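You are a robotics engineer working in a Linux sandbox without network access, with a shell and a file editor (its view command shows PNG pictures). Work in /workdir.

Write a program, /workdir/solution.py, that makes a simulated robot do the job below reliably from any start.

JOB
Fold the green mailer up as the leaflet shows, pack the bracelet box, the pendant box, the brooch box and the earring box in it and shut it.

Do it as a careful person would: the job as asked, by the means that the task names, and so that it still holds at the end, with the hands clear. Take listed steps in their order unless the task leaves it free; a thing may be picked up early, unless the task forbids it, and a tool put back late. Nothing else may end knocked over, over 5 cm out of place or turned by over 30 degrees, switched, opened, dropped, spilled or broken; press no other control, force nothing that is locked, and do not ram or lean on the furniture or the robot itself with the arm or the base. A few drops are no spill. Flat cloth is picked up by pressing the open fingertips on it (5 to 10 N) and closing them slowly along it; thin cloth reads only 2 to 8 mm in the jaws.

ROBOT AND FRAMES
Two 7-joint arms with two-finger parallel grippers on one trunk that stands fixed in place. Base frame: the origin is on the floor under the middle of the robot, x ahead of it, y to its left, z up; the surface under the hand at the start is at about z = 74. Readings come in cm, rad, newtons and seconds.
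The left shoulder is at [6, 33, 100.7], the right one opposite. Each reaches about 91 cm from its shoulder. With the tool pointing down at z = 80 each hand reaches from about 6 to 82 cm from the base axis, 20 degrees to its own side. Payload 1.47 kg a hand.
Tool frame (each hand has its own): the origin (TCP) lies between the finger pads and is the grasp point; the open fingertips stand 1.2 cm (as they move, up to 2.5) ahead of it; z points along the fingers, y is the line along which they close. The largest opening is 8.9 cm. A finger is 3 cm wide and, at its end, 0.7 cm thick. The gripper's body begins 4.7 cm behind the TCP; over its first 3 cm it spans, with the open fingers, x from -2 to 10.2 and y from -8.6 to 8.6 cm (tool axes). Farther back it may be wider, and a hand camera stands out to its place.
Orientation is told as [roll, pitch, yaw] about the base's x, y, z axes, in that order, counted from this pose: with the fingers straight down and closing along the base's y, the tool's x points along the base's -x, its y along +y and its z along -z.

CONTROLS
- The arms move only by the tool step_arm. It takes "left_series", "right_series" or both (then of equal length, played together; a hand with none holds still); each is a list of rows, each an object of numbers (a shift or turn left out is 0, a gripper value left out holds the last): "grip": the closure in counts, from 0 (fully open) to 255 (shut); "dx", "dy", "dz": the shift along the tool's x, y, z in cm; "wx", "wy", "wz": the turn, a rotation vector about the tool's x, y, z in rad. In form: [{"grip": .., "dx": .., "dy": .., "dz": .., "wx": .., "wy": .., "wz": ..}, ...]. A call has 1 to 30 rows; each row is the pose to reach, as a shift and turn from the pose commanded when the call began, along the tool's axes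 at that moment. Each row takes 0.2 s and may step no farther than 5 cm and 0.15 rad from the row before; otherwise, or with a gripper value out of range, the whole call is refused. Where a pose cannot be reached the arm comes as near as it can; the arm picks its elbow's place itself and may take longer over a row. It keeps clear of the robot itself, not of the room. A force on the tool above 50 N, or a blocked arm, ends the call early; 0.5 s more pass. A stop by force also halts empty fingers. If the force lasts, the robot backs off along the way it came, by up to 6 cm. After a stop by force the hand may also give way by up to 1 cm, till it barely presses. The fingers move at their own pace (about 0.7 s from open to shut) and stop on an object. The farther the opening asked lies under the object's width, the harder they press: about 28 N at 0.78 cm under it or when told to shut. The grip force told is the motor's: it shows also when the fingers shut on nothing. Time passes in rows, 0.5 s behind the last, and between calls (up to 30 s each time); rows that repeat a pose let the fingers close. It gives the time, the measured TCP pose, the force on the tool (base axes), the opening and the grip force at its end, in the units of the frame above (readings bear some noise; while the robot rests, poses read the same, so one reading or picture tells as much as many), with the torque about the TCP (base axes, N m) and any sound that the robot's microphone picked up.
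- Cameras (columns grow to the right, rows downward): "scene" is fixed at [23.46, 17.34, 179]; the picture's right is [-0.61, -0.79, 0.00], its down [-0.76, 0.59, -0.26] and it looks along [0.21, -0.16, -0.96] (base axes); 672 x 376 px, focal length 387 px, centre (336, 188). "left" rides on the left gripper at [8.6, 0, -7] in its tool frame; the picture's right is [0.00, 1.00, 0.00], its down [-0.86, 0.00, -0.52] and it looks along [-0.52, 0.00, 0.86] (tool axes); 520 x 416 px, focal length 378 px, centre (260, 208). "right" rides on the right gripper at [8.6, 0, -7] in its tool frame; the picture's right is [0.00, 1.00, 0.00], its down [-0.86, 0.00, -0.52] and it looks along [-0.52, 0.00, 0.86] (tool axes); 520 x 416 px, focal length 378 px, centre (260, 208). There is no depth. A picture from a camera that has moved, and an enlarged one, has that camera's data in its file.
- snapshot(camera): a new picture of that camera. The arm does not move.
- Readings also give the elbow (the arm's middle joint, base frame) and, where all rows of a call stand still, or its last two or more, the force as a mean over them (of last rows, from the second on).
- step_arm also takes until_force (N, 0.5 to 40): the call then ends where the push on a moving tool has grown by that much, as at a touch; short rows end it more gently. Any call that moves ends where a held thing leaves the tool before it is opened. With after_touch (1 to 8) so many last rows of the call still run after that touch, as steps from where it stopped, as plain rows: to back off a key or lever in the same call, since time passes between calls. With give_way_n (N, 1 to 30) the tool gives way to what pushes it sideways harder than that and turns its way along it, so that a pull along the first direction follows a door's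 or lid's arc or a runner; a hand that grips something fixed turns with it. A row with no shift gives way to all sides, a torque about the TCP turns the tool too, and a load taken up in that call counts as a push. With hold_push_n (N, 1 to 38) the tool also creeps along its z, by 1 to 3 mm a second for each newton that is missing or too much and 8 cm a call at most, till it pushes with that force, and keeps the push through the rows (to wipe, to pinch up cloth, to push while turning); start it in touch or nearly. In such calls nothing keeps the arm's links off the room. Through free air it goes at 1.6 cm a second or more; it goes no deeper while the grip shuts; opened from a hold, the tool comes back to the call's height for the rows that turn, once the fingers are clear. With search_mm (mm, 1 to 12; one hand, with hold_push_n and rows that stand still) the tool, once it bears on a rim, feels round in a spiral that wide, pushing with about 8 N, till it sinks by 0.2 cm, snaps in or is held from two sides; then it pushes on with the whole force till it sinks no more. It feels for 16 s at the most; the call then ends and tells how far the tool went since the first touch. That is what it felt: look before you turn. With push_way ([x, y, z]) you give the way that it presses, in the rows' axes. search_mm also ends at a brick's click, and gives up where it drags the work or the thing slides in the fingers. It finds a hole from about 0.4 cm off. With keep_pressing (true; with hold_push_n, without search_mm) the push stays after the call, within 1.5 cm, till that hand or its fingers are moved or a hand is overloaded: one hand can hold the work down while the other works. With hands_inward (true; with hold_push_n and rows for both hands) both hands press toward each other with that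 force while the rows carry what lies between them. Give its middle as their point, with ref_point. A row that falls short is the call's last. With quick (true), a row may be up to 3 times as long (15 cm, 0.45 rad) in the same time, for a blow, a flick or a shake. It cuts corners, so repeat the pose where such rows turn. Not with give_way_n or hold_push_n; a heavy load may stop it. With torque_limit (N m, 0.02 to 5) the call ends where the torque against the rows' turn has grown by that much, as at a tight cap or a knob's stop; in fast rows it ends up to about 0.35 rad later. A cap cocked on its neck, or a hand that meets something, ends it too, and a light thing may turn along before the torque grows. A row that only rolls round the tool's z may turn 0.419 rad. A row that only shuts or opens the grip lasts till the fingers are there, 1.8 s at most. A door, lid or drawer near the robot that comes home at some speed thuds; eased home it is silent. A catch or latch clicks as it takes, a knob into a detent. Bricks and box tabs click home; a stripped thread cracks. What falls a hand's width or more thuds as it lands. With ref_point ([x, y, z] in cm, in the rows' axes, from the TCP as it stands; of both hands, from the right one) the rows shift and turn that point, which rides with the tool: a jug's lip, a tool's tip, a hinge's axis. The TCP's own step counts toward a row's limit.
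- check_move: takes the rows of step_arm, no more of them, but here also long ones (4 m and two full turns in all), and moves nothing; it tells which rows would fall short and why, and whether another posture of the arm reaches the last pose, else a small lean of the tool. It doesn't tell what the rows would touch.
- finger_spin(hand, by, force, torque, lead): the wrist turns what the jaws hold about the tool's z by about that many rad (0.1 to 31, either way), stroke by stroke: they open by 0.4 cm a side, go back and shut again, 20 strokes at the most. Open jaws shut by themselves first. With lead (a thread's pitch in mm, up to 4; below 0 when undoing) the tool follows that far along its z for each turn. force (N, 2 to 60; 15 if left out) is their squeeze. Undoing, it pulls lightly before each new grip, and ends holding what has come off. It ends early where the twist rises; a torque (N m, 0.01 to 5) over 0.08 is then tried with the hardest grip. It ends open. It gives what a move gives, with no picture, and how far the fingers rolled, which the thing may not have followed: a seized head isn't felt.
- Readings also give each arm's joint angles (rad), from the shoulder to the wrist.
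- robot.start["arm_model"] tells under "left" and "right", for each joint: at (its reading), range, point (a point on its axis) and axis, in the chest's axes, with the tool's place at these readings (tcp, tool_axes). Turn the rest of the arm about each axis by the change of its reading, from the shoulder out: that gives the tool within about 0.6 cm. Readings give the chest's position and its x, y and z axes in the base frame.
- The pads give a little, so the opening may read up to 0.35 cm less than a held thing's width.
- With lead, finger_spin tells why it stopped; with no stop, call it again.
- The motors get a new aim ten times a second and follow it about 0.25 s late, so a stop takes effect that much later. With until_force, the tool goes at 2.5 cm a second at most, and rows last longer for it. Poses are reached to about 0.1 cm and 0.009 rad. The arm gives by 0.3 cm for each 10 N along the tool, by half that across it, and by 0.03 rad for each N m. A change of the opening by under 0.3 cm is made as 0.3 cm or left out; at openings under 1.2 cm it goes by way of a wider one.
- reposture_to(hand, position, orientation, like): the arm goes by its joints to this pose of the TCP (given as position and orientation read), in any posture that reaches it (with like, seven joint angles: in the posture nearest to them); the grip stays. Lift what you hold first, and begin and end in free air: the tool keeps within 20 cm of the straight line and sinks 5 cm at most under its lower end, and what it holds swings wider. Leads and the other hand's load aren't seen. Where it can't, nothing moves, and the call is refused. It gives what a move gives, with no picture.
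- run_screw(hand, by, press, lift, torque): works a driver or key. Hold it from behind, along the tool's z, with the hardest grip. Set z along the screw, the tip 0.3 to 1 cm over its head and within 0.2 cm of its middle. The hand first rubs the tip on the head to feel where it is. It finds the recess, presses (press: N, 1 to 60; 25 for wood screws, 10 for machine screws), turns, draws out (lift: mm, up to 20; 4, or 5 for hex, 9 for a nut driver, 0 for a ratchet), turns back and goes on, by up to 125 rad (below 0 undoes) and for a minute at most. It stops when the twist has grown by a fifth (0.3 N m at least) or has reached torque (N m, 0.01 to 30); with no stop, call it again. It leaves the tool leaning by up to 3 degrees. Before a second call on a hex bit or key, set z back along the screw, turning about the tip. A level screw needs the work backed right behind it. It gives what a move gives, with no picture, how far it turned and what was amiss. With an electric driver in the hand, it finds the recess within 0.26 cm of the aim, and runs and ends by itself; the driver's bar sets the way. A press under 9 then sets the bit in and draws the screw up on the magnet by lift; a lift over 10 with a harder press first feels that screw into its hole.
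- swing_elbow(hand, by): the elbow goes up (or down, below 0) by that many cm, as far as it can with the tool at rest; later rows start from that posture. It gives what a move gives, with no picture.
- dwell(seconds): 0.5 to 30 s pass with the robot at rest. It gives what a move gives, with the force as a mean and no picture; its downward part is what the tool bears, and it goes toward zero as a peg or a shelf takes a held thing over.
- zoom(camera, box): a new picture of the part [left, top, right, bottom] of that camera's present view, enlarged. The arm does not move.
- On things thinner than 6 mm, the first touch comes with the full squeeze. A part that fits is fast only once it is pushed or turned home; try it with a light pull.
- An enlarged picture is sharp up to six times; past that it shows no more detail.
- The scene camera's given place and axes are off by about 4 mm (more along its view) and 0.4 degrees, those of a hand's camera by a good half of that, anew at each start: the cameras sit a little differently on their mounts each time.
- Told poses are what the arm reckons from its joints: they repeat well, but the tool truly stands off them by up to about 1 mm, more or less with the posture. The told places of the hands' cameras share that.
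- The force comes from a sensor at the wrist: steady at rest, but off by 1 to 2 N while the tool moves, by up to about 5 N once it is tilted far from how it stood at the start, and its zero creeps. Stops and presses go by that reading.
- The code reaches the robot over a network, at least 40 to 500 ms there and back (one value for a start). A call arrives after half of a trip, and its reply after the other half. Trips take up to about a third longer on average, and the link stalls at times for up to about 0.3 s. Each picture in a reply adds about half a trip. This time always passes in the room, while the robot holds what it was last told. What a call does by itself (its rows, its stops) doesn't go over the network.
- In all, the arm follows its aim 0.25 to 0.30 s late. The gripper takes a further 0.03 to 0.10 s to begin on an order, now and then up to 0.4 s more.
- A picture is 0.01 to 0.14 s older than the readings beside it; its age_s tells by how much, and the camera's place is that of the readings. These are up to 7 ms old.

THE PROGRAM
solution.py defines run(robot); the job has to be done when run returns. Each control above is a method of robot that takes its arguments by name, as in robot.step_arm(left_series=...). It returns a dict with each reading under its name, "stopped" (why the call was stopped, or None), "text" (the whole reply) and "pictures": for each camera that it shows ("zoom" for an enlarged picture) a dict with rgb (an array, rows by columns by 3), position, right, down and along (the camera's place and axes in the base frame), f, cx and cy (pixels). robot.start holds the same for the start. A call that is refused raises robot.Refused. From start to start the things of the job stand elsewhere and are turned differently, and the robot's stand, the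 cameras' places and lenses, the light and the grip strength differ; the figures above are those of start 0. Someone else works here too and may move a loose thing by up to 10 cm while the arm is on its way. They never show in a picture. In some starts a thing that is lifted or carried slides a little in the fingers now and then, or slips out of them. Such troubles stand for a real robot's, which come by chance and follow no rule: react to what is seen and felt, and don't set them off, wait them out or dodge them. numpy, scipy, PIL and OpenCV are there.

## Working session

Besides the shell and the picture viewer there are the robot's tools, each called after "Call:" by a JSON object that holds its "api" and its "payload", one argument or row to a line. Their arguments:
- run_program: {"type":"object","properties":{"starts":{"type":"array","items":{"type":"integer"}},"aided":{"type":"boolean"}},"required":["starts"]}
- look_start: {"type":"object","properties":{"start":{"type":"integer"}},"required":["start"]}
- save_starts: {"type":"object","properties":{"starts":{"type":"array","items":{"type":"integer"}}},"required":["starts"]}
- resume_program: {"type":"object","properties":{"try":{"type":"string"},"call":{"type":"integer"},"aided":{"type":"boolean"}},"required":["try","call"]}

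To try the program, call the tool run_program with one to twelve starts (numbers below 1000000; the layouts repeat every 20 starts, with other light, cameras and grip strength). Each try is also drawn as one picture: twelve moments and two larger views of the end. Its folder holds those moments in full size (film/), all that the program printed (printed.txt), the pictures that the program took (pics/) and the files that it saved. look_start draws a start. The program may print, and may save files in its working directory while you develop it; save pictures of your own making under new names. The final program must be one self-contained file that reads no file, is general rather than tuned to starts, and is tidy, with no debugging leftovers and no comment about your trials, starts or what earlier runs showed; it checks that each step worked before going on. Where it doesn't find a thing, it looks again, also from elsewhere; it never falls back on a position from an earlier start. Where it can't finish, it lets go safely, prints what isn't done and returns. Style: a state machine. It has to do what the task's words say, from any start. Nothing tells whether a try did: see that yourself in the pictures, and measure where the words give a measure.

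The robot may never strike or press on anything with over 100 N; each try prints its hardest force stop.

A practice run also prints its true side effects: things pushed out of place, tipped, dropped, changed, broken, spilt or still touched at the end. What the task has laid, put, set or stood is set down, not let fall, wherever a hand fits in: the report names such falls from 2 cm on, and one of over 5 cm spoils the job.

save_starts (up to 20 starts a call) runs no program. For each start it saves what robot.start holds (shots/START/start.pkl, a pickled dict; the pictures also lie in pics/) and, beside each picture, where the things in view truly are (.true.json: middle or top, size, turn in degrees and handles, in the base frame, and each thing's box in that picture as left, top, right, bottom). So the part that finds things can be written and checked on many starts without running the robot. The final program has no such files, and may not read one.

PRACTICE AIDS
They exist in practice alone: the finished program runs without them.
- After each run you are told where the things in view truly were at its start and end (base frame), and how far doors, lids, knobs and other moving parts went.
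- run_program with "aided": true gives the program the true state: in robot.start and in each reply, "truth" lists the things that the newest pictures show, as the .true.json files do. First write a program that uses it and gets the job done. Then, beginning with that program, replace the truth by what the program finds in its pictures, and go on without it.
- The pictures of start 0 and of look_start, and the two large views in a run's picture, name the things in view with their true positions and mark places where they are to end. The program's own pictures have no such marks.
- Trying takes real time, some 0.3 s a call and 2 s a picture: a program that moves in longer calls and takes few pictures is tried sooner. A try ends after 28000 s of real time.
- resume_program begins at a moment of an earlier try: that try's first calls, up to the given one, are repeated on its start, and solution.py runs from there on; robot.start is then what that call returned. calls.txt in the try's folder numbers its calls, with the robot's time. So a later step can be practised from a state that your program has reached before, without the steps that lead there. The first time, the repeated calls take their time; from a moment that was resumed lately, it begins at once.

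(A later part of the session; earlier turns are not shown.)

```bash
cd /workdir && cat src/p3_sight.py
```

```text
# ----------------------------------------------------------------------------- seeing

# Colours are told as log(red / green), log(blue / green) and log(green), each less that of the table's wood.
# Each entry is a colour and how far a pixel may lie from it.
COLOURS = {
    "wood": ((0.0, 0.0, -0.15), (0.07, 0.085, 0.65)),
    "bracelet box": ((-0.12, 0.30, -1.65), (0.22, 0.26, 0.9)),
    "pendant box": ((-0.08, 0.15, -0.1), (0.09, 0.09, 0.8)),
    "brooch box": ((0.26, 0.88, -1.2), (0.25, 0.42, 1.0)),
    "earring box": ((0.28, 0.37, -0.5), (0.18, 0.2, 0.9)),
}
LENS_PRIOR = {"scene": np.repeat((0.4, 0.007), 3), "left": np.repeat((0.2, 0.0035), 3), "right": np.repeat((0.2, 0.0035), 3)}
PIXEL_WEIGHT = 0.2


class Camera:
    """What is learnt about one camera: its error of place and aim, and how it shows wood."""

    def __init__(self, name):
        self.name, self.error, self.wood = name, np.zeros(6), None

    def wood_in(self, colours):
        guess, reach = (vec(0.15, -0.3), 0.13) if self.wood is None else (self.wood[:2], 0.05)
        for _ in range(3):
            wood = colours[(np.abs(colours[..., :2] - guess) < reach).all(2) & (colours[..., 2] > 4.2)]
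            if len(wood) < 3000:
                return vec(*guess, 5.0) if self.wood is None else self.wood
            guess, reach = np.median(wood[:, :2], 0), 0.06
        self.wood = vec(*guess, np.median(wood[:, 2]))
        return self.wood


class View:
    """One picture, with the means to tell where a point falls in it."""

    def __init__(self, camera, picture, rig):
        self.camera, self.place = camera, np.array(picture["position"], float)
        self.axes = np.column_stack([picture[k] for k in ("right", "down", "along")])
        self.f, self.centre = float(picture["f"]), vec(picture["cx"], picture["cy"]) - 0.5
        light = np.log(cv2.GaussianBlur(np.asarray(picture["rgb"], np.float32), (0, 0), 0.7) + 6)
        colours = np.dstack([light[..., 0] - light[..., 1], light[..., 2] - light[..., 1], light[..., 1]])
        self.colours = (colours - camera.wood_in(colours)).astype(np.float32)
        self.shares, self.levels = {}, {}
        self.clear = 1 - cv2.dilate(self.robot_mask(rig), np.ones((7, 7))).astype(np.float32)

    def robot_mask(self, rig):
        mask = np.zeros(self.colours.shape[:2], np.uint8)
        for hand, arm in rig.arms.items():
            pose = rig.pose(hand)
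            for corners in pose.p + HandShape.at(pose.grip).corners @ pose.axes.T:
                if ((corners - self.place) @ self.axes[:, 2]).min() > 2:
                    cv2.fillConvexPoly(mask, cv2.convexHull(self.project(corners).astype(np.int32)), 1)
            for centre, radius in zip(arm.balls(rig.joints(hand))[:ARM_BALLS], BALL_RADII):
                depth = (centre - self.place) @ self.axes[:, 2]
                if depth > 2 * radius:
                    cv2.circle(mask, tuple(map(int, self.project(centre))), int(self.f * radius / depth), 1, -1)
        return mask

    def share(self, name):
        """For each pixel, from 0 to 1, how much it looks like a thing."""
        if name not in self.shares:
            if name == "mailer":
                share = (-self.colours[..., 0] - 0.45 * np.maximum(self.colours[..., 1], 0) - 0.04) / 0.36
            else:
                colour, reach = COLOURS[name]
                share = 1.75 - 1.25 * np.linalg.norm((self.colours - colour) / reach, axis=2)
            self.shares[name] = np.clip(share, 0, 1).astype(np.float32)
        return self.shares[name]

    def eye(self):
        return self.place + self.axes @ self.camera.error[:3]

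    def project(self, points):
        local = (points - self.eye()) @ self.axes @ from_rotvec(self.camera.error[3:])
        return np.clip(self.centre + self.f * local[..., :2] / np.maximum(local[..., 2:], 0.1), -9000, 9000)

    def at(self, image, points):
        """The values of an image at a grid of points of the room; 0 outside of it."""
        return cv2.remap(image, self.project(points).astype(np.float32), None, cv2.INTER_LINEAR)

    def sample(self, name, points):
        """How much a grid of points looks like a thing; 0 where it is not in sight."""
        return self.at(self.share(name) * self.clear, points)

    def shrunk(self, image, shrink):
        size = (self.clear.shape[1] // shrink, self.clear.shape[0] // shrink)
        return cv2.GaussianBlur(cv2.resize(image, size, interpolation=cv2.INTER_AREA), (0, 0), 1.0)

    def level(self, name, shrink):
        """What is seen of a thing, and each pixel's weight: little where something else may hide it."""
        if (name, shrink) not in self.levels:
            other = (np.max([self.share(n) for n in (name, "wood", "mailer")], axis=0) < 0.2).astype(np.uint8)
            other = cv2.dilate(cv2.morphologyEx(other, cv2.MORPH_OPEN, np.ones((7, 7))), np.ones((5, 5)))
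            trust = self.clear * (1 - 0.7 * other.astype(np.float32))
            self.levels[name, shrink] = self.shrunk(self.share(name), shrink), self.shrunk(trust, shrink)
        return self.levels[name, shrink]

    def drawn(self, sheets, shrink):
        """A thing's outline as this view would show it."""
        canvas, eye = np.zeros(2 * (np.array(self.clear.shape) // shrink), np.uint8), self.eye()
        scale = vec(*canvas.shape[::-1]) / self.clear.shape[::-1]
        for rim, half in sheets:
            pixels = (self.project(rim + half * np.sign((eye - rim[0]) @ half)) + 0.5) * scale - 0.5
            cv2.fillPoly(canvas, [np.round(pixels * 16).astype(np.int32)], 255, cv2.LINE_AA, 4)
        return self.shrunk(canvas.astype(np.float32) / 255, shrink)

    def misfit(self, name, sheets, shrink):
        """A thing as it would look, less what is seen. An even swelling of the outline does not count."""
        seen, trust = self.level(name, shrink)
        drawn = sure = self.drawn(sheets, shrink)
        if name in BOX_SIZES:  # only its top is sure to show in its colour
            sure = self.drawn(sheets[:1], shrink)
            drawn = np.clip(seen, sure, drawn)
        misfit, rim = ((drawn - seen) * trust).ravel(), (sure * (1 - sure) * trust).ravel()
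        return misfit - rim * np.clip(rim @ misfit / (rim @ rim + 1e-3), -1.5, 1.5)


def misfit_of(thing, views, shrink=4):
    sheets = thing.sheets()
    return sum(float(np.square(view.misfit(thing.name, sheets, shrink)).sum()) for view in views)


def likeness(thing, views):
    """From 0 to 1: how much shows in the thing's colour of a box's top, or of the mailer around what it may hold."""
    filled, whole = 0.0, 3.0
    for view in views:
        seen, trust = view.level(thing.name, 2)
        drawn = view.drawn(thing.sheets()[:1 if thing.name in BOX_SIZES else None], 2)
        if thing.name not in BOX_SIZES:
            trust = trust * (1 - view.drawn(thing.block(vec(10, 12), 3.7), 2))
        filled, whole = filled + float((np.minimum(drawn, seen) * trust).sum()), whole + float((drawn * trust).sum())
    return filled / whole


def fit(thing, views, creases=(), cameras=(), shrinks=(4, 2, 1)):
    """Fits a thing's place, the angles of some creases and the errors of some cameras to the views."""
    own = 3 + len(creases)
    first = np.concatenate([(*thing.origin[:2], thing.yaw), [thing.folds[c] for c in creases], np.zeros(6 * len(cameras))])
    values = np.concatenate([first[:own], *[camera.error for camera in cameras]])
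    spread = np.concatenate([(5, 5, 20), [25] * len(creases), *[LENS_PRIOR[camera.name] for camera in cameras]])
    steps = np.concatenate([(0.06, 0.06, 0.25 if thing.folds else 1.2), [1.0] * len(creases),
                            *[np.repeat((0.06, 0.0015), 3)] * len(cameras)])

    def made(values):
        for k, camera in enumerate(cameras):
            camera.error = values[own + 6 * k:own + 6 * k + 6]
        return thing.placed(*values[:3], zip(creases, values[3:own]))

    def misfit(view, values, sheets):
        made(values)
        return view.misfit(thing.name, sheets, shrink) * PIXEL_WEIGHT

    for shrink in shrinks:
        nudges = np.diag(steps * shrink)
        for _ in range(8):
            normal, slope, sheets = np.diag(spread ** -2.0), (values - first) / spread ** 2, made(values).sheets()
            nudged = {(k, way): made(values + way * nudges[k]).sheets() for k in range(own) for way in (1, -1)}
            for view in views:
                used = list(range(own))
                if view.camera in cameras:
                    used += list(own + 6 * cameras.index(view.camera) + np.arange(6))
                change = np.array([sum(misfit(view, values + way * nudges[k], nudged.get((k, way), sheets))
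                                       * float(way / 2 / nudges[k, k]) for way in (1, -1)) for k in used])
                normal[np.ix_(used, used)] += change @ change.T
                slope[used] += change @ misfit(view, values, sheets)
            move = -np.linalg.solve(normal, slope)
            values = values + move
            if np.abs(move / steps).max() < 0.3 * shrink:
                break
    return made(values)


def search_creases(mailer, views, groups):
    """Folds each group of creases all the way round and keeps the angle that looks best; in doubt, the one it had."""
    for group in groups:
        was = mailer.folds[group[0]]
        others = [mailer.folded(dict.fromkeys(group, angle)) for angle in range(-48 if group[0] in EARS else 0, 103, 6)]
        mailer = min([mailer, *others], key=lambda other: misfit_of(other, views) + abs(other.folds[group[0]] - was) / 30)
    return mailer


def search_place(thing, views):
    """Walks a thing in ever smaller steps toward where it looks best."""
    least = misfit_of(thing, views, 8)
    for step in (6, 3, 1.5):
        while True:
            others = [thing.placed(*(vec(*thing.origin[:2], thing.yaw) + way * (step, step, 3 * step)))
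                      for way in np.vstack([np.eye(3), -np.eye(3)])]
            misfits = [misfit_of(other, views, 8) for other in others]
            if min(misfits) >= least:
                break
            least, thing = min(misfits), others[int(np.argmin(misfits))]
    return thing


class TableMap:
    """The table from above, in cells of half a centimetre."""

    PITCH, CORNER, SHAPE = 0.5, vec(10, -65), (170, 250)

    def __init__(self):
        self.cells = self.CORNER + self.PITCH * np.stack(np.indices(self.SHAPE), -1)
        self.bare = self.free = np.zeros(self.SHAPE, bool)

    def level(self, height):
        return np.dstack([self.cells, np.full(self.SHAPE, height)])

    def seen(self, name, views, height):
        return np.max([view.sample(name, self.level(height)) for view in views], axis=0)

    def note(self, views, things):
        """Marks as free where a view shows bare wood or a thing of the job, unless most views show something else."""
        sheets, points = [sheet for thing in things for sheet in thing.sheets()], self.level(TABLE + 1.2)
        other, seen = np.zeros(self.SHAPE), np.zeros(self.SHAPE)
        for view in views:
            sure = view.clear * (cv2.dilate(view.drawn(sheets, 1), np.ones((5, 5))) < 0.05)
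            other, seen = other + view.at(sure * (1 - view.share("wood")), points), seen + view.at(sure, points)
        wood = ndimage.binary_opening(self.seen("wood", views, TABLE) > 0.5)
        self.bare = ndimage.binary_closing(wood | self.under(things, 1.5))
        self.free = self.bare & ~ndimage.binary_opening(other > 0.55 * np.maximum(seen, 1), np.ones((1, 2)))

    def tall(self):
        """The cells that may hold something tall: wide patches that are not bare, away from the front edge."""
        wide = self.room(self.room(~self.bare) < 5) <= 5
        return wide & (self.cells[..., 0] > self.free_stretch(14)[0] + 12)

    def under(self, things, margin):
        """The cells under some things and within a margin of them."""
        return self.room(~self.cover([rim for thing in things for rim, _ in thing.sheets()])) <= margin

    def room(self, cells):
        """How far each of some cells lies from the nearest other one."""
        return ndimage.distance_transform_edt(cells) * self.PITCH

    def at(self, cells, points):
        index = np.clip(np.round((points[:, :2] - self.CORNER) / self.PITCH).astype(int), 0, np.array(self.SHAPE) - 1)
        return cells[tuple(index.T)]

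    def free_stretch(self, half_width):
        """From which x to which the table is free straight ahead of the robot."""
        rows, _ = ndimage.label(self.bare[:, np.abs(self.cells[0, :, 1]) <= half_width].mean(1) > 0.93)
        xs = self.cells[rows == 1 + np.bincount(rows, minlength=2)[1:].argmax(), 0, 0]
        if not len(xs):
            raise Trouble("there is no free room on the table")
        return xs[0], xs[-1]

    def cover(self, rims, corner=None, shape=None):
        """The cells under some polygons."""
        cells = np.zeros(shape or self.SHAPE, np.uint8)
        for rim in rims:
            pixels = (np.asarray(rim)[:, :2] - (self.CORNER if corner is None else corner)) / self.PITCH
            cv2.fillPoly(cells, [np.round(pixels[:, ::-1] * 16).astype(np.int32)], 1, cv2.LINE_8, 4)
        return cells > 0

    def find(self, thing, views, yaws):
        """A flat thing where its outline is best filled with its colour and lined with the ground; or None."""
        height = thing.origin[2] + thing.height
        ground = np.max([self.seen(name, views, height) for name in {"wood", "mailer"} - {thing.name}], axis=0)
        evidence, best = self.seen(thing.name, views, height) - ground, (0.45, None)
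        for yaw in yaws:
            rims = [sheet[0] for sheet in thing.placed(0, 0, yaw).sheets()]
            reach = int(np.abs(np.vstack(rims)[:, :2]).max() / self.PITCH) + 6
            inside = self.cover(rims, -self.PITCH * vec(reach, reach), (2 * reach + 1,) * 2)
            core, ring = ndimage.binary_erosion(inside), ndimage.binary_dilation(inside, iterations=3) & ~inside
            marks = np.minimum(*[cv2.filter2D(evidence * sign, -1, (part / part.sum()).astype(np.float32),
                                              borderType=cv2.BORDER_CONSTANT) for sign, part in ((1, core), (-1, ring))])
            if marks.max() > best[0]:
                best = marks.max(), thing.placed(*self.cells[np.unravel_index(marks.argmax(), self.SHAPE)], yaw)
        return best[1]


class Sight:
    """Finds the things of the job in the cameras' pictures."""

    # Places (x, y) and rolls of the left hand from which it looks about; the right hand's are their mirror images.
    OUTLOOKS = ((50, 24, 180), (44, 24, 0), (56, 32, 0), (42, 38, 180), (54, 14, 0))

    def __init__(self, rig):
        self.rig, self.table = rig, TableMap()
        self.cameras = {name: Camera(name) for name in LENS_PRIOR}
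        self.latest, self.latest_reply = {}, None

    def views(self, *names):
        """The cameras' views; a picture is only taken anew once the robot has moved."""
        if self.latest_reply is not self.rig.reply:
            self.latest, self.latest_reply = {}, self.rig.reply
        for name in sorted(set(names or self.cameras) - set(self.latest)):
            self.latest[name] = View(self.cameras[name], self.rig.picture(name), self.rig)
        return [self.latest[name] for name in names or self.cameras]

    def views_from(self, outlook, hands=HANDS):
        views, (x, y, roll) = [], outlook
        for hand in hands:
            courses = self.rig.courses(hand, [Pose((x, y * SIDE[hand], TABLE + 34), rot_z(roll) @ TOOL_DOWN, OPEN)])
            if courses and max(course.mark for course in courses) > -0.3:
                self.rig.reposture(hand, max(courses, key=lambda course: course.mark).start)
                views += self.views(hand)
                self.rig.reposture(hand, self.rig.rest[hand])
        return views

    def survey(self, outlooks):
        """Finds the flat mailer, learns the cameras' errors from it and maps the free table."""
        for camera in self.cameras.values():
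            camera.error = np.zeros(6)
        views = sum(map(self.views_from, self.OUTLOOKS[:outlooks]), []) + self.views()
        blank = self.table.find(Mailer(0, 0, 0), views, range(-180, 180, 6))
        if blank is None:
            raise Trouble("the flat mailer is not to be seen")
        blank = fit(fit(blank, views, shrinks=(4, 2)), views, cameras=list(self.cameras.values()), shrinks=(2, 1))
        if likeness(blank, views) < 0.92:
            raise Trouble("the pictures do not agree on where the mailer lies")
        boxes = {name: self.box_in(name, views) for name in BOX_SIZES}
        self.table.note(views, [blank, *filter(None, boxes.values())])
        return blank, boxes

    def box_in(self, name, views):
        box = self.table.find(Box(name), views, range(0, 180, 10))
        return box and fit(box, [view for view in views if likeness(box, [view]) > 0.4], shrinks=(2, 1))

    def find_box(self, name):
        """Looks for a box from where the hands are, then from elsewhere."""
        views = self.views()
        box = self.box_in(name, views)
        for outlook in self.OUTLOOKS:
            if box is None:
                views += self.views_from(outlook)
                box = self.box_in(name, views)
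        if box is None:
            raise Trouble(f"the {name} is not to be seen")
        return box

    def find_mailer(self, guess, groups, from_above=False):
        """The mailer, with the angles of some groups of creases measured anew."""
        views = self.views_from((guess.origin[0] - 3, -guess.origin[1], 0), ["right"]) if from_above else []
        views, creases = views + self.views(), list(dict.fromkeys(itertools.chain(*groups)))
        for outlook in (None, *self.OUTLOOKS[:2]):
            views += self.views_from(outlook) if outlook else []
            fits = [fit(search_creases(start, views, groups), views, creases) for start in {guess, search_place(guess, views)}]
            mailer = min(fits, key=lambda other: misfit_of(other, views))
            if likeness(mailer, views) > 0.84:
                return mailer
        raise Trouble("the mailer does not look as it should")

    def confirm(self, mailer, busy):
        """Makes sure, while one hand is busy, that the mailer still lies where it was seen."""
        found = fit(mailer, self.views("scene", HAND[-SIDE[busy]]), shrinks=(8, 4))
        if np.linalg.norm(found.origin - mailer.origin) > 0.7 or abs(found.yaw - mailer.yaw) > 2.5:
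            raise Trouble("the mailer has moved")

    def in_tray(self, name, mailer):
        """Whether a box shows inside the tray."""
        grid = np.stack(np.meshgrid(np.arange(-5.25, 5.5, 0.5), np.arange(-8.25, 8.5, 0.5), [2.8]), -1)[:, :, 0]
        return max(view.sample(name, mailer.world(grid)).sum() for view in self.views()) / 4 > 0.4 * math.prod(BOX_SIZES[name])
```

```bash
cd /workdir && cat src/p4_fold.py
```

```text
# ----------------------------------------------------------------------------- folding

def tilted(back=0.0, left=0.0, roll=0.0):
    """A turn of the upright hand: rolled about itself, its top leaning to the left and toward the lid."""
    return rot_y(back) @ rot_x(-left) @ rot_z(roll)


def span(first, last, pitch):
    return np.linspace(first, last, math.ceil(abs(last - first) / pitch) + 1)


SIDES_AND_ROLLS = [(side, roll * side) for roll in (-1, 1) for side in (1, -1)]


class Folder:
    """The moves that fold the mailer. self.mailer tells where it is believed to lie."""

    def __init__(self, rig, sight):
        self.rig, self.sight, self.mailer, self.roll = rig, sight, None, 1

    def local(self, hand, feature):
        return self.mailer.local(self.rig.pose(hand).point(feature))

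    def shift(self, hand, *shifts, step=2.0):
        """Moves a hand from where it truly is by shifts in the mailer's frame."""
        self.rig.sync(hand)
        places = np.cumsum(shifts, axis=0) @ self.mailer.axes.T
        self.rig.go(hand, *[self.rig.aims[hand].moved(p) for p in places], step=step)
        self.rig.sync(hand)

    def come_first(self, hand, pose, gap):
        """Brings a hand over the mailer while nothing holds that, and looks whether it is still there."""
        self.rig.come(hand, pose, gap)
        self.sight.confirm(self.mailer, hand)

    def hold_down(self, hand, pose, force, gap=4.0):
        """Presses the mailer onto the table and keeps it so."""
        self.come_first(hand, pose, gap)
        self.rig.go(hand, pose.moved(UP * 2), pose.moved(UP * 0.6), step=1.5)
        self.rig.push(hand, force, -UP, keep_pressing=True)

    def let_up(self, hand):
        self.shift(hand, UP * 1.5, step=0.5)
        self.rig.retire(hand)

    def pinch(self, hand, what, least=0.15, most=0.8):
        self.rig.grip(hand, SHUT)
        if not least < self.rig.width(hand) < most:
            raise Trouble(f"the fingers read {self.rig.width(hand):.2f} cm on {what}")

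    def draw_to(self, hand, goal):
        """Slides the mailer, which the hand grips, to another place."""
        pose, turn = self.rig.aims[hand], goal.axes @ self.mailer.axes.T
        self.rig.go(hand, Pose(goal.world(self.mailer.local(pose.p)), turn @ pose.axes, pose.grip), step=1.5, turn=0.07)
        self.mailer = self.mailer.placed(*goal.origin[:2], goal.yaw)

    # The back crease is broken in from the front: the base is swung up while the back wall is held flat.

    def swung(self, side, angle, radius, lean, grip=OPEN, finger=1, off=0.0):
        """The lifting hand at the front wall while the base is swung up by an angle."""
        place = (WALL_X - radius * cos(angle) + off * sin(angle), 3.5 * side, radius * sin(angle) + off * cos(angle))
        return self.mailer.pose(place, tilted(-lean, 0, 90 * self.roll), grip, pad_edge(grip, finger * self.roll))

    def carrying(self, mailer, side, base=0.0, wall=70.0):
        """The hand that holds the front wall, with the base swung up by an angle."""
        hinge = vec(WALL_X - 2 * WALL_X * cos(base), 3.5 * side, 0.15 + 0.3 * cos(base) + 2 * WALL_X * sin(base))
        return mailer.pose(hinge + 2.7 * vec(-cos(wall), 0, sin(wall)), tilted(wall - 90, 0, 90 * self.roll), SHUT)

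    def swing_paths(self, option, goal):
        side, self.roll = option
        hold = self.mailer.pose((8.4, side, 0.6), tilted(0, -47 * side, 180), SHUT)
        rows = ((0, 18, 3.5), (36, 17, 3.5), (0, 17, 20), (70, 14, 20), (80, 14, 10))
        carry = [self.carrying(self.mailer, side), self.carrying(goal, side), self.carrying(goal, side, wall=58)]
        return {HAND[-side]: [hold], HAND[side]: [self.swung(side, *row) for row in rows] + carry}

    def lift_edge(self, hand, first, last, force):
        """Takes the front edge up along its arc by the friction of a pad that is pushed against it."""
        outward, angles = -self.mailer.axes[:, 0], span(first, last, 32)
        for start, end in zip(angles, angles[1:]):
            pose, middle = self.rig.aims[hand], (start + end) / 2
            arc = [pose.moved(17.2 * (outward * (cos(a) - cos(start)) + UP * (sin(a) - sin(start))))
                   for a in span(start, end, 2.2)[1:]]
            self.rig.push(hand, force, -outward * cos(middle) - UP * sin(middle), arc)

    def lift_base(self, side):
        """Lifts the front edge far enough to leave it standing off the table."""
        rig, hand, inward = self.rig, HAND[side], self.mailer.axes[:, 0]
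        rig.come(hand, self.swung(side, 0, 17.9, 3.5), 0.7)
        rig.go(hand, self.swung(side, 0, 17.9, 3.5, off=-0.08), step=0.3)
        rig.push(hand, 10, inward, rows=10)
        miss = self.local(hand, pad_edge(OPEN, self.roll))[0] + 11.52
        if abs(miss) > 0.8:
            raise Trouble("the finger has missed the mailer's front edge")
        self.mailer = self.mailer.shifted(miss, 0)
        self.lift_edge(hand, 0, 32, 10)
        self.shift(hand, vec(-5, 0, 0))

    def scoop_front_wall(self, side):
        """Takes the raised edge on a pad, swings the base up and grips the front wall."""
        rig, hand, inward = self.rig, HAND[side], self.mailer.axes[:, 0]
        rig.go(hand, self.swung(side, 22, 21, 20), self.swung(side, 0, 18, 20, off=2.5))
        rig.go(hand, self.swung(side, 0, 17.8, 20, off=0.2), step=0.6)
        rig.push(hand, 4, inward, rows=12)
        self.lift_edge(hand, 7, 47, 4)
        rig.go(hand, self.swung(side, 55, 14.8, 20), self.swung(side, 63, 14.3, 20), self.swung(side, 70, 14, 20), step=1.2)
        rig.go(hand, *[self.swung(side, 70, 14, 20, grip) for grip in (50, 100, 150, 200, 230, SHUT)])
        self.pinch(hand, "the front wall")

    def lay_and_square(self, side, goal):
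        """Lays the base down again, draws the mailer to its working place and lets go."""
        rig, hand = self.rig, HAND[side]
        rig.go(hand, *[self.carrying(self.mailer, side, a) for a in span(52, 0, 7)])
        rig.go(hand, *[self.carrying(self.mailer.towards(goal, t), side) for t in span(0, 1, 0.07)])
        self.mailer = self.mailer.towards(goal, 1)
        rig.go(hand, self.carrying(goal, side, wall=58))
        rig.go(hand, *[goal.pose((-7.3 - 0.5 * k, 3.5 * side, 2.6 - 0.3 * k), tilted(-32, 0, 90 * self.roll), grip,
                                 pad_edge(grip, self.roll)) for k, grip in enumerate((230, 190, 150, 110, 70))])
        self.shift(hand, vec(-2.5, 0, -0.3), vec(-0.5, 0, 4))
        rig.retire(hand)

    def break_back_crease(self, goal):
        rig = self.rig
        option = rig.choose(SIDES_AND_ROLLS, lambda o: self.swing_paths(o, goal))
        side = option[0]
        self.hold_down(HAND[-side], self.swing_paths(option, goal)[HAND[-side]][0], 28)
        self.lift_base(side)
        self.scoop_front_wall(side)
        rig.go(HAND[side], *[self.swung(side, a, 14, 90 - a, SHUT, 0, 0.15) for a in (74, 78, 82, 76, 70)],
               *[self.carrying(self.mailer, side, a) for a in (64, 58)])
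        self.let_up(HAND[-side])
        self.lay_and_square(side, goal)

    # A crease springs back by about 60 degrees, so the long walls are folded that far past upright.

    def on_wall(self, end, y, angle, radius, back, left=0.0):
        """The shut hand with an edge of its tip on the outside of the front (-1) or back (1) wall."""
        place = (end * (WALL_X + radius * cos(angle) + 0.15 * sin(angle)), y, 0.15 + radius * sin(angle) - 0.15 * cos(angle))
        return self.mailer.pose(place, tilted(back, left, 90 * self.roll), SHUT, self.pressing_edge(end))

    def pressing_edge(self, end):
        return vec(0, end * self.roll * 0.7, tip_ahead(SHUT))

    def press_wall(self, hand, end, y, back, angle):
        """Presses a wall that is folded far over on, until its measured angle is the one asked."""
        rig, aim, reached = self.rig, 133.0, 133.0
        for _ in range(7):
            aim += min(10.0, angle - reached + 0.5)
            rig.go(hand, self.on_wall(end, y, aim, 5.1, back), step=0.3)
            x, _, z = self.local(hand, self.pressing_edge(end))
            reached = math.degrees(math.atan2(z - 0.15, end * x - WALL_X)) - 1.5
            if reached > angle - 0.7 or np.linalg.norm(rig.force(hand)) > 34:
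                break
        rig.go(hand, *[self.on_wall(end, y, a, 5.1, back) for a in span(aim, 130, 5)])

    def on_flap(self, side):
        return self.mailer.pose((0, 17.4 * side, CARD + 0.3), tilted(0, 14 * side, -90 * side), 20)

    def rock_onto_base(self):
        """Tips a mailer that has come to rest on its lid back onto its base."""
        side = self.rig.choose((-1, 1), lambda s: {HAND[s]: [self.on_flap(s)]})
        self.hold_down(HAND[side], self.on_flap(side), 10, 7)
        self.mailer = self.mailer.folded({"base": 0.0})
        self.let_up(HAND[side])

    def back_wall_path(self, option):
        """From behind the tuck flap's edge up and over, then down the lid to the back wall."""
        side, self.roll, lean = option

        def at(angle, radius):
            back, left = np.interp(angle, (60, 130), (-8, 8)), np.interp(angle, (50, 100), (lean * side, 0))
            return self.on_wall(1, -2.0 * side, angle, radius, back, left).moved(UP * np.interp(angle, (25, 60, 68), (-2.3, -1.3, 0)))
        start = min(self.mailer.folds["back"], 60)
        path = [at(start, 23.8).moved(UP * -1.3)]
        path += [at(a, np.interp(a, (60, 68, 90), (22.2, 20.6, 19.5))) for a in span(start + 5, 133, 6)]
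        return path + [at(133, r) for r in (15, 10, 5.1)]

    def raise_back_wall(self, angle):
        rig = self.rig
        option = rig.choose([(*o, lean) for lean in (0, 20, 38) for o in SIDES_AND_ROLLS],
                            lambda o: {HAND[-o[0]]: [self.on_flap(-o[0])], HAND[o[0]]: self.back_wall_path(o)[::3]})
        side, hand, path = option[0], HAND[option[0]], self.back_wall_path(option)
        self.hold_down(HAND[-side], self.on_flap(-side), 36)
        rig.come(hand, path[0])
        rig.go(hand, path[0], step=1.5)
        rig.go(hand, *path[1:-3])
        rig.go(hand, *path[-3:], step=2.5)
        self.press_wall(hand, 1, -2.0 * side, 8, angle)
        rig.go(hand, *path[:-16:-1])
        rig.retire(hand)
        self.let_up(HAND[-side])

    def near_holder(self, side):
        """Where the front wall is pushed: as near the holding hand as the camera allows, lest the mailer spin."""
        return -side * (6.8 if self.roll == -side else 3.5)

    def front_wall_path(self, option):
        side, self.roll = option

        def at(angle, radius=5.1):
            return self.on_wall(-1, self.near_holder(side), angle, radius, np.interp(angle, (40, 110), (-32, -18)))
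        return [at(10, 8.5)] + [at(a) for a in span(14, 133, 8)]

    def raise_front_wall(self, angle):
        rig = self.rig
        option = rig.choose(SIDES_AND_ROLLS,
                            lambda o: {HAND[-o[0]]: [self.on_flap(-o[0])], HAND[o[0]]: self.front_wall_path(o)[::4]})
        side, hand, path = option[0], HAND[option[0]], self.front_wall_path(option)
        self.hold_down(HAND[-side], self.on_flap(-side), 36)
        rig.come(hand, path[0])
        rig.go(hand, *path, step=1.5)
        self.press_wall(hand, -1, self.near_holder(side), -18, angle)
        rig.go(hand, *path[:-9:-1])
        self.shift(hand, vec(-1.5, 0, 0))
        rig.retire(hand)
        self.let_up(HAND[-side])

    def on_front_wall(self, mailer, option, z, width):
        (side, roll), lean = option, self.mailer.folds["front"] - 90
        return mailer.pose((-WALL_X + z * sin(lean), 3.5 * side, z), tilted(lean, 0, 90 * roll), grip_for(width))

    def slide_to(self, goal):
        """Draws the mailer to another place by its upright front wall."""
        rig = self.rig
        option = rig.choose(SIDES_AND_ROLLS, lambda o: {HAND[o[0]]: [self.on_front_wall(m, o, 4, 4) for m in (self.mailer, goal)]})
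        hand = HAND[option[0]]
        self.come_first(hand, self.on_front_wall(self.mailer, option, 8, 4), 1)
        rig.go(hand, *[self.on_front_wall(self.mailer, option, 4, width) for width in (4, 2, 1)], step=1.5)
        self.pinch(hand, "the front wall")
        self.draw_to(hand, goal)
        rig.grip(hand, grip_for(3))
        rig.go(hand, self.on_front_wall(goal, option, 8, 3), step=1.5)
        rig.retire(hand)

    # The ears are pushed at their feet, where the push does not bend the wall that they hang on.

    def on_base(self, side):
        """The shut hand of one side with its tip on the base."""
        return self.mailer.pose((-0.7, 3.0 * side, CARD + 0.25), tilted(-4, 14 * side), SHUT)

    def ear_path(self, end, side):
        def at(a):
            radius = np.interp(a, (30, 90), (4.2, 4.8)) if a <= 90 else 1.9 / sin(a)
            x = WALL_X - radius * sin(a) + 0.15 * cos(a) + (1.45 if a <= 90 else -1.45)
            y = 9.49 + radius * cos(a) + 0.15 * sin(a) + 0.33
            back = np.interp(a, (60, 140), (0, -12)) if end > 0 else 0
            return self.mailer.pose((end * x, side * y, 1.15 - back / 40), tilted(back, 50 * side), SHUT)
        outward = self.mailer.axes[:, 1] * side
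        return [at(-65).moved(outward * 5), at(-65)] + [at(a) for a in (*span(-48, 90, 14), *span(110, 150, 10))]

    def fold_ears(self, side):
        rig, hand, outward = self.rig, HAND[side], self.mailer.axes[:, 1] * side
        hold, paths = self.on_base(-side), [self.ear_path(end, side) for end in (-1, 1)]
        rig.choose([0], lambda _: {HAND[-side]: [hold], hand: paths[0][::5] + paths[1][::5]})
        self.hold_down(HAND[-side], hold, 30, 8)
        rig.come(hand, paths[0][0])
        for path in paths:
            rig.go(hand, path[0].moved(UP * 2), *path[:13], step=1.5)
            rig.go(hand, *path[13:], step=1.0)
            rig.go(hand, path[12], path[12].moved(outward * 8 + UP * 2), step=2.0)
        rig.retire(hand)
        self.let_up(HAND[-side])

    # A side flap is lifted, stood up and rolled over by the inner finger; the outer finger then backs the wall.

    def at_flap(self, side, y, z, lean, width=8.9, back=0.0, finger=1, x=-0.3):
        """The hand at a side flap, placed by the pad of its outer (1) or inner (-1) finger."""
        grip = grip_for(width)
        return self.mailer.pose((x, y * side, z), tilted(back, lean * side), grip, pad_edge(grip, finger * side))

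    def raising_path(self, side):
        """From under the flap's edge to the top of the upright outer wall."""
        path = [self.at_flap(side, y, z, 25, x=0) for y, z in ((21.3, 0.5), (21.1, 1.6), (20.5, 2.7), (19.5, 3.7), (18.2, 4.8))]
        return path + [self.at_flap(side, WALL_Y + r * cos(a), 0.15 + r * sin(a), 25, 8.9, -a / 11) for a, r in
                       ((40, 9.0), (52, 8.5), (62, 8.1), (72, 7.8), (81, 7.5), (89, 7.25))]

    def rolling_path(self, side):
        """The outer finger pushes the flap over; the inner one then takes its place and curls it down."""
        over = ((9.2, 7.3, 25, 8.9), (8.3, 7.2, 23, 8.2), (7.4, 7.0, 21, 6.5), (6.6, 6.8, 19, 4.5), (5.8, 6.9, 16, 2.5),
                (5.8, 6.9, 16, 0), (5.6, 6.9, -5, 0))
        down = ((84, 3.8, 15, 6.0), (86, 3.8, 15, 4.7), (96, 3.8, 12, 4.6), (111, 3.8, 8, 4.4), (127, 4.1, 3, 4.1),
                (142, 4.7, 0, 3.7), (151, 5.4, 0, 3.4), (158, 5.8, 0, 3.0))
        return ([self.at_flap(side, *row, -8) for row in over] + [self.at_flap(side, 5.5, 7.0, -5, w, -8, -1) for w in (2, 4, 6)]
                + [self.at_flap(side, 9.3 - r * sin(a), 6.3 + r * cos(a), lean, w, -8, -1) for a, r, lean, w in down])

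    def side_paths(self, side):
        """The raising and the rolling path; both are shorter for a flap that was rolled and has sprung out again."""
        folds = self.mailer.folds
        if folds["top", side] + folds["inner", side] < 60:
            return self.raising_path(side), self.rolling_path(side)
        if folds["outer", side] < 25:
            raise Trouble("the rolled flap lies too low to be taken up")
        start = min(folds["outer", side] - 14, 60)
        arc = [(start, 6.0), (start, 6.0)] + [(a, 5.0) for a in span(start, 88, 9)]
        return ([self.at_flap(side, WALL_Y + r * cos(a), 0.15 + r * sin(a), 25, 8.9, -a / 11) for a, r in arc],
                self.rolling_path(side)[11:])

    def on_side_wall(self, side, y, z, width, x=-0.3):
        return self.mailer.pose((x, side * y, z), tilted(-8), grip_for(width))

    def pinch_ears(self, side):
        """Takes both ears of one side by their tips; pressed down, they draw the long walls upright."""
        rig, hand = self.rig, HAND[side]
        self.come_first(hand, self.on_side_wall(side, 9.6, 7.5, 3.6, 0), 1)
        rig.go(hand, *[self.on_side_wall(side, y, 1.55, w, 0.25) for y, w in ((9.6, 3.6), (9.6, 2.4), (9.5, 1.2), (9.45, 0))], step=1.5)
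        self.pinch(hand, "the ears")

    def let_go_side(self, side, width):
        self.rig.grip(HAND[side], grip_for(width))
        self.shift(HAND[side], UP * 8)
        self.rig.retire(HAND[side])

    def raise_flap(self, side, path):
        """If the flap lies flat, the hand on the far side lifts the mailer, so that a pad gets under its edge."""
        rig, hand, outward = self.rig, HAND[side], self.mailer.axes[:, 1] * side
        if self.mailer.folds["outer", side] < 15:
            rig.come(hand, path[0].moved(outward * 2), 1.0)
            rig.move({hand: [path[0].moved(outward * 2)], HAND[-side]: [rig.aims[HAND[-side]].moved(UP * 1.9)]}, step=0.5)
            rig.go(hand, path[0], step=0.7)
            rig.shift(HAND[-side], UP * -1.9, step=0.6)
        else:
            rig.come(hand, path[1].moved(outward * 1.5))
            rig.go(hand, path[1].moved(outward * 1.5), step=1.5)
        rig.go(hand, *path[1:], step=1.0)

    def lock_side(self, side):
        """Squeezes the double wall at its foot, drags it down and presses on its ridge; True if the tabs click."""
        rig, hand = self.rig, HAND[side]
        rig.go(hand, *[self.on_side_wall(side, *row) for row in ((8.95, 0.9, 2.2), (9.3, 1.0, 1.5), (9.5, 1.15, 0), (9.5, 1.2, 0))], step=0.5)
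        clicked = rig.heard("click")
        self.pinch(hand, "the side wall", 0.6, 1.4)
        rig.push(hand, 28, -UP)
        clicked |= rig.heard("click")
        rig.grip(hand, grip_for(3))
        clicked |= rig.heard("click")
        rig.go(hand, self.on_side_wall(side, 9.5, 9.5, 3), step=1.5)
        rig.go(hand, *[self.on_side_wall(side, 9.5, z, 0) for z in (7.8, 6.9)], step=0.6)
        rig.push(hand, 21, -UP)
        clicked |= rig.heard("click")
        rig.go(hand, self.on_side_wall(side, 9.5, 7.8, 0), step=1)
        rig.retire(hand)
        return clicked

    def loosen_flap(self, side):
        """Stands a flap up and lets it sink back; once the other side is finished, the ears would hold it flat."""
        rig, hand = self.rig, HAND[side]
        rig.choose([0], lambda _: {HAND[-side]: [self.on_side_wall(-side, 10, 2, 0)], hand: self.raising_path(side)[::3]})
        self.pinch_ears(-side)
        self.raise_flap(side, self.raising_path(side))
        rig.go(hand, *self.raising_path(side)[:3:-1])
        self.shift(hand, vec(0, 2 * side, 0), UP * 8)
        rig.retire(hand)
        self.let_go_side(-side, 3.6)

    def fold_side(self, side, goal):
        """The far hand takes its ears or its finished wall, draws the mailer to a place and holds it there."""
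        rig, holder, finished = self.rig, HAND[-side], self.mailer.folds["top", -side] > 70
        hold = self.on_side_wall(-side, 10, 2, 0)
        rig.choose([0], lambda _: {holder: [hold, hold.moved(goal.origin - self.mailer.origin)]})
        if finished:
            self.come_first(holder, self.on_side_wall(-side, 9.5, 7.6, 4), 1)
            rig.go(holder, *[self.on_side_wall(-side, 9.5, 2.6, width) for width in (4, 2)], step=1.5)
            self.pinch(holder, "the side wall", 0.6, 1.4)
        else:
            self.pinch_ears(-side)
        self.draw_to(holder, goal)
        raising, rolling = self.side_paths(side)
        rig.choose([0], lambda _: {HAND[side]: raising[::3] + rolling[::4]})
        self.raise_flap(side, raising)
        force = 15 if finished else 20
        rig.push(holder, force, -UP, rows=8 if finished else 20, keep_pressing=True)
        rig.go(HAND[side], *rolling, step=1.0)
        rig.shift(holder, UP * 0.04 * force)  # Ears that are pressed down make the long walls jam the inner wall.
        clicked = self.lock_side(side)
        self.let_go_side(-side, 3.4)
        return clicked
```

```bash
cd /workdir && cat src/p5_lid.py src/p6_pack.py
```

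```text
    # The lid stands upright on the back wall; its wings are pushed round like the ears.

    def on_front_corner(self, side, z=3.2, width=0.0):
        return self.mailer.pose((-2.7 + (3.2 - z) * 0.27, side * 9.5, z), tilted(-15), grip_for(width))

    def clamp_tray(self, side):
        rig, hand = self.rig, HAND[side]
        self.come_first(hand, self.on_front_corner(side, 7, 3.2), 1)
        rig.go(hand, *[self.on_front_corner(side, z, width) for z, width in ((7, 3.2), (3.2, 3.2), (3.2, 2))], step=1.5)
        self.pinch(hand, "the side wall", 0.6, 1.4)
        rig.shift(hand, UP * -0.2)

    def free_tray(self, side):
        rig, hand = self.rig, HAND[side]
        rig.grip(hand, grip_for(3.0))
        rig.go(hand, self.on_front_corner(side, 8, 3.0), step=1.5)
        rig.retire(hand)

    def wing_path(self, side):
        outward = self.mailer.axes[:, 1] * side
        places = [(9.6, 12.6), (7.3, 12.6), (5.5, 12.6), (4.0, 12.2), (2.9, 11.4), (2.2, 10.3), (2.1, 9.0), (2.2, 7.8),
                  (2.5, 6.6), (3.0, 5.4), (3.8, 4.6), (4.6, 4.6)]
        path = [self.mailer.pose((x, side * y, 12.0), rot_z(side * np.interp(y, (6, 11), (20, 0))) @ tilted(0, 70 * side, 180), SHUT)
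                for x, y in places]
        return [path[0].moved(outward * 3)] + path

    def fold_wing(self, side):
        rig, hand, path = self.rig, HAND[side], self.wing_path(side)
        rig.choose([0], lambda _: {HAND[-side]: [self.on_front_corner(-side)], hand: path[::3]})
        self.clamp_tray(-side)
        rig.come(hand, path[0])
        rig.go(hand, *path, step=1.2)
        rig.go(hand, path[9], path[7], path[6].moved(self.mailer.axes[:, 1] * side * 7), step=2)
        rig.retire(hand)
        self.free_tray(-side)

    # The tuck flap is broken in between the fingers, then held doubled over while the lid swings down.

    def at_tuck(self, side, lid, tuck, along, lean, width, finger=0, outward=0, y=4.5, roll=1):
        """The hand's tip (0), rear pad (1) or front pad (-1) on the tuck flap, or on the lid where along is below 0."""
        corner = vec(WALL_X - LID * sin(lid), y * side, LID_HINGE + LID * cos(lid))
        angle, grip = lid + (tuck if along > 0 else 0), grip_for(width)
        place = corner + along * vec(-sin(angle), 0, cos(angle)) + abs(finger) * CARD / 2 * vec(cos(angle), 0, sin(angle))
        return self.mailer.pose(place, tilted(-lean, outward * side, 90 * side * roll), grip, pad_edge(grip, -finger * side * roll))

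    def break_tuck(self, side):
        rig, hand = self.rig, HAND[side]
        path = [self.at_tuck(side, -t / 8, t, 2.6, t * 7 / 8, 0, 0, 65, 5.2, -1) for t in span(0, 118, 7)]
        first = path[0].with_grip(grip_for(5))
        rig.choose([0], lambda _: {HAND[-side]: [self.on_front_corner(-side)], hand: path[::4]})
        self.clamp_tray(-side)
        rig.come(hand, first.moved(first.axes[:, 2] * -6), 1)
        rig.go(hand, first, first.with_grip(grip_for(2)), step=1.5)
        self.pinch(hand, "the tuck flap")
        rig.go(hand, *path[1:])
        rig.go(hand, *path[:8:-1])
        rig.grip(hand, grip_for(3))
        rig.shift(hand, rig.aims[hand].axes[:, 2] * -11)
        rig.retire(hand)
        self.free_tray(-side)

    def doubling_path(self, side):
        return [self.at_tuck(side, 0, tuck, along, -15, width, -1) for tuck, along, width in
                ((45, 4.3, 5.5), (55, 4.2, 5.5), (65, 4.1, 5.5), (75, 4.0, 5.5), (85, 3.9, 5.5), (97, 3.7, 5.2),
                 (110, 3.5, 4.5), (122, 3.5, 3.9), (132, 3.5, 3.0), (134, 3.5, 2.75))]

    def shutting_path(self, side):
        path = [self.at_tuck(side, a, 134, -2.9, a - 15, 2.75, 1) for a in span(0, 68, 5)]
        path += [self.at_tuck(side, 68, 0, -2.9, lean, w, 1) for lean, w in ((40, 3.0), (27, 3.7), (15, 4.7), (8, 6))]
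        return path + [self.on_lid(side, a) for a in span(72, 88, 4)]

    def on_lid(self, side, angle):
        return self.at_tuck(side, angle, 0, -2.9, 8, 6, 1)

    def swing_lid(self, side):
        """Brings the lid down with its flaps inside the tray."""
        rig, hand = self.rig, HAND[side]
        doubling, shutting = self.doubling_path(side), self.shutting_path(side)
        rig.choose([0], lambda _: {HAND[-side]: [self.on_front_corner(-side)], hand: doubling[::3]})
        self.clamp_tray(-side)
        rig.come(hand, doubling[0])
        rig.go(hand, *doubling, step=1.0)
        self.free_tray(-side)
        for k in range(0, len(shutting), 2):
            rig.go(hand, *shutting[k:k + 2], step=1.0)
            if np.linalg.norm(rig.force(hand)) > 22:
                rig.go(hand, *shutting[k::-1])
                raise Trouble("the lid jams")

    def come_onto_lid(self, side):
        """Takes a lid that stands ajar the rest of its way down."""
        path = [self.on_lid(side, a) for a in span(min(self.mailer.folds["lid"], 84) - 4, 88, 4)]
        self.rig.choose([0], lambda _: {HAND[side]: path[::3]})
        self.come_first(HAND[side], path[0], 2)
        self.rig.go(HAND[side], *path, step=0.8)

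    def press_lid(self, side):
        """Presses the lid home; the finger's height tells whether it is."""
        hand = HAND[side]
        self.rig.push(hand, 10, -UP)
        height = self.local(hand, pad_edge(self.rig.pose(hand).grip, -side))[2]
        self.let_up(hand)
        if height > LID_HINGE + 0.35:
            raise Trouble("the lid does not go all the way down")


# ----------------------------------------------------------------------------- moving the boxes

# Where each box goes in the tray, in the order of packing: the hand only fits near the tray's middle, and its fingers
# can close from front to back only above the floor. Place of the box's underside; turn of the hand in the tray;
# turns of the hand on the box (0: closing across its width); lean of the hand toward its camera.
Slot = collections.namedtuple("Slot", "place turns grips lean")
SLOTS = {
    "pendant box": Slot((2.8, 0, CARD), (tilted(),), (90, -90), 22),
    "earring box": Slot((-2.25, 3.4, CARD), (tilted(),), (0, 90, 180, -90), 0),
    "brooch box": Slot((-2.25, -3.15, CARD), (tilted(),), (90, -90), 0),
    "bracelet box": Slot((-1.0, 0, CARD + Box.height), (tilted(-10, 0, 90), tilted(-10, 0, -90)), (0, 180), 0),
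}
Grasp = collections.namedtuple("Grasp", "hand turn lean")
CARRY = 8.5
CROWDING = (-1, 0.3), (0.3, 1.0), (1.0, 3.0)


class Packer:
    """The moves that take the boxes about. They are carried low, and set down by touch."""

    def __init__(self, rig, sight):
        self.rig, self.sight, self.boxes, self.holder = rig, sight, {}, None

    @staticmethod
    def width(box, grasp):
        return box.size[0 if grasp.turn % 180 else 1]

    def on_box(self, box, grasp):
        """The hand as it holds a box."""
        depth = 0.6 if grasp.lean == 0 else 0.3 + 1.6 * abs(sin(grasp.lean))
        pose = box.pose((0, 0, depth), rot_z(grasp.turn) @ tilted(-grasp.lean), grip_for(self.width(box, grasp)))
        return pose.with_grip(grip_for(self.width(box, grasp) + 2.4))

    def approach(self, box, grasp):
        """From a pose within easy reach, by way of one that shows the box, down to it."""
        pose = self.on_box(box, grasp)
        hover = pose.moved(pose.axes[:, 2] * -8).with_grip(OPEN)
        reach = (hover.p - self.rig.arms[grasp.hand].points[1]) * (1, 1, 0)
        length = np.linalg.norm(reach)
        return [hover.moved(UP * 5 + reach * (np.clip(length, 34, 56) / length - 1)), hover, pose]

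    def crowding(self, box, path, mailer):
        """How much the hand along a path comes near anything but the bare table; 0 is not at all."""
        table, card = self.sight.table, mailer.points()
        others = table.under([other for other in self.boxes.values() if other and other.name != box.name], 0.4)
        fields = (others, 2.2, 3), (table.room(table.free) <= 0.5, 4.0, 3), (table.tall(), 22, 60)
        worst = 0.0
        for pose in in_steps(path, 4, 0.4):
            points = hand_points(pose)
            worst = max(worst, sum(table.at(cells, points[points[:, 2] < TABLE + height]).sum() / many for cells, height, many in fields)
                        + 8 * max(0.0, 0.6 - hand_gap(pose, card[card[:, 2] > TABLE + 1])))
        return worst

    def choose(self, box, options, path_of, mailer, checked, crowded):
        """The option whose way an arm can go and is crowded within some bounds; only its first poses are checked for that."""
        options = [o for o in options if crowded[0] < self.crowding(box, path_of(o)[1:checked], mailer) <= crowded[1]]
        with contextlib.suppress(Trouble):
            return self.rig.choose(options, lambda o: {o[0].hand: path_of(o)})
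        return None

    def pick(self, box, grasp):
        """Takes a box after a look at it from close by; gives it as it lay."""
        rig, hand = self.rig, grasp.hand
        high, hover, _ = self.approach(box, grasp)
        self.boxes[box.name] = None
        rig.come(hand, high, 0)
        rig.go(hand, hover, step=2.5)
        seen = self.sight.box_in(box.name, self.sight.views(hand))
        if seen is None:
            raise Trouble(f"the {box.name} is no longer where it was")
        seen = seen.placed(*seen.origin[:2], box.yaw + wrap(seen.yaw - box.yaw, 90 if box.size[0] == box.size[1] else 180))
        if np.linalg.norm(seen.origin - box.origin) > 2 or abs(seen.yaw - box.yaw) > 12:
            self.boxes[box.name] = seen
            raise Trouble(f"the {box.name} has moved")
        pose = self.on_box(seen, grasp)
        rig.go(hand, pose.moved(pose.axes[:, 2] * -2.5), step=1.5)
        if rig.go(hand, pose, step=0.5, until_force=7):
            raise Trouble(f"a finger has met something beside the {box.name}")
        rig.grip(hand, SHUT)
        self.holder = hand
        self.check_hold(box, grasp)
        return seen

    def check_hold(self, box, grasp):
        if abs(self.rig.width(grasp.hand) - self.width(box, grasp) + 0.1) > 0.6:
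            raise Trouble(f"the {box.name} is not properly in the fingers")

    def set_down(self, hand, pose):
        """Lowers the held box to a pose and lets go; it may touch a little sooner if it has slid in the fingers."""
        rig = self.rig
        touched = rig.go(hand, pose.moved(UP * -0.35), step=0.5, until_force=6)
        if touched and rig.pose(hand).p[2] > pose.p[2] + 1.3:
            raise Trouble("the box meets something on its way down")
        self.release()

    def release(self):
        hand, self.holder = self.holder, None
        self.rig.grip(hand, grip_for(self.rig.width(hand) + 0.9))

    def shifting_path(self, box, grasp, spot):
        start, end = (self.on_box(b, grasp).with_grip(SHUT) for b in (box, box.placed(*spot, box.yaw)))
        return [start.moved(UP * 5), end.moved(UP * 5), end.moved(UP * 1.8), end]

    def shift_box(self, box, spots, mailer):
        """Puts a box on the first of some spots on the table that a hand can take it to."""
        rig = self.rig

        def path_of(option):
            return self.approach(box, option[0]) + self.shifting_path(box, *option)
        turns = [turn for turn in (0, 180, 90, -90) if self.width(box, Grasp(None, turn, 0)) < 7]
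        hands = sorted(HANDS, key=lambda hand: -SIDE[hand] * box.origin[1])[:1 if abs(box.origin[1]) > 15 else 2]
        for crowded, leans, spot in itertools.product(CROWDING, ((0,), (25, -25)), spots):
            options = [(Grasp(*grasp), spot) for grasp in itertools.product(hands, turns, leans)]
            option = self.choose(box, options, path_of, mailer, None, crowded)
            if option:
                break
        else:
            raise Trouble(f"no hand can shift the {box.name}")
        grasp, hand = option[0], option[0].hand
        path = self.shifting_path(self.pick(box, grasp), *option)
        rig.go(hand, *path[:3], step=2.0)
        self.check_hold(box, grasp)
        self.set_down(hand, path[3])
        rig.shift(hand, UP * 6, step=2.0)
        rig.retire(hand)

    def packing_path(self, box, grasp, turn, mailer):
        """Up from the table, to the tray's side, round to the slot's turn, over the slot and down into it."""
        start, slot = self.on_box(box, grasp).with_grip(SHUT), SLOTS[box.name]
        in_tray = mailer.axes @ turn @ rot_z(-grasp.turn) @ box.axes.T
        end = Pose(mailer.world(slot.place) + in_tray @ (start.p - box.origin), in_tray @ start.axes, SHUT)
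        end = end.moved(UP * box.size[1] / 2 * math.sqrt(max(0.0, 1 - in_tray[2, 2] ** 2)))
        lifted, over = start.moved(UP * CARRY), Pose((*end.p[:2], start.p[2] + CARRY), end.axes, SHUT)
        beside = vec(*mailer.world((-2, 24 * SIDE[grasp.hand], 0))[:2], lifted.p[2])
        return [lifted, Pose(beside, lifted.axes, SHUT), Pose(beside, end.axes, SHUT), over, end]

    def slide_in_hand(self, box, grasp):
        """How far the held box, which lay as given, has slid in the fingers."""
        was, now = self.on_box(box, grasp), self.rig.pose(grasp.hand)
        turn = now.axes @ was.axes.T
        heading = turn @ box.axes[:, 0]
        due = Box(box.name, now.p + turn @ (box.origin - was.p), math.degrees(math.atan2(heading[1], heading[0])))
        views = self.sight.views(grasp.hand)
        seen = fit(due, views, shrinks=(8, 4))
        across = unit(now.axes[:, 0] * (1, 1, 0))
        slide = (seen.origin - due.origin) @ across
        trace('   inhand', slide, likeness(seen, views))
        if likeness(seen, views) < 0.5 or abs(slide) > 1.6:
            raise Trouble(f"the {box.name} hangs askew in the fingers")
        return across * slide * (abs(slide) > 0.3)

    def pack_box(self, box, mailer, crowded):
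        """Takes a box from the table to its slot; False if no hand can do that from where it lies."""
        rig, slot = self.rig, SLOTS[box.name]

        def path_of(option):
            return self.approach(box, option[0]) + self.packing_path(box, *option, mailer)
        hand = HAND[1 if box.origin[1] > mailer.origin[1] else -1]
        options = [(Grasp(hand, grip, slot.lean), turn) for grip in slot.grips for turn in slot.turns]
        option = self.choose(box, options, path_of, mailer, -2, (-1, crowded))
        if option is None:
            return False
        grasp = option[0]
        box = self.pick(box, grasp)
        lifted, arrived, turned, over, end = self.packing_path(box, *option, mailer)
        rig.go(hand, lifted, arrived, turned, step=2.5)
        self.check_hold(box, grasp)
        slide = self.slide_in_hand(box, grasp)
        self.sight.confirm(mailer, hand)
        rig.go(hand, over.moved(-slide), step=2.5)
        self.check_hold(box, grasp)
        self.set_down(hand, end.moved(-slide))
        rig.shift(hand, UP * 7, step=1.5)
        rig.retire(hand)
        return True

    def put_back(self, mailer):
        """Sets a box that is still in the fingers down on the table."""
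        rig, hand = self.rig, self.holder
        rig.sync(hand)
        if rig.width(hand) > 1.2:
            pose = rig.aims[hand]
            x, y, _ = mailer.local(pose.p)
            if abs(y) < 20 and abs(x) < 12:
                lifted = Pose((*pose.p[:2], TABLE + CARRY + 3), pose.axes, SHUT)
                rig.go(hand, lifted, lifted.moved(mailer.axes[:, 1] * (24 * SIDE[hand] - y)), step=2.0)
            rig.shift(hand, UP * min(0.0, TABLE + 2.3 - rig.aims[hand].p[2]), step=0.5, until_force=6)
        self.release()
```

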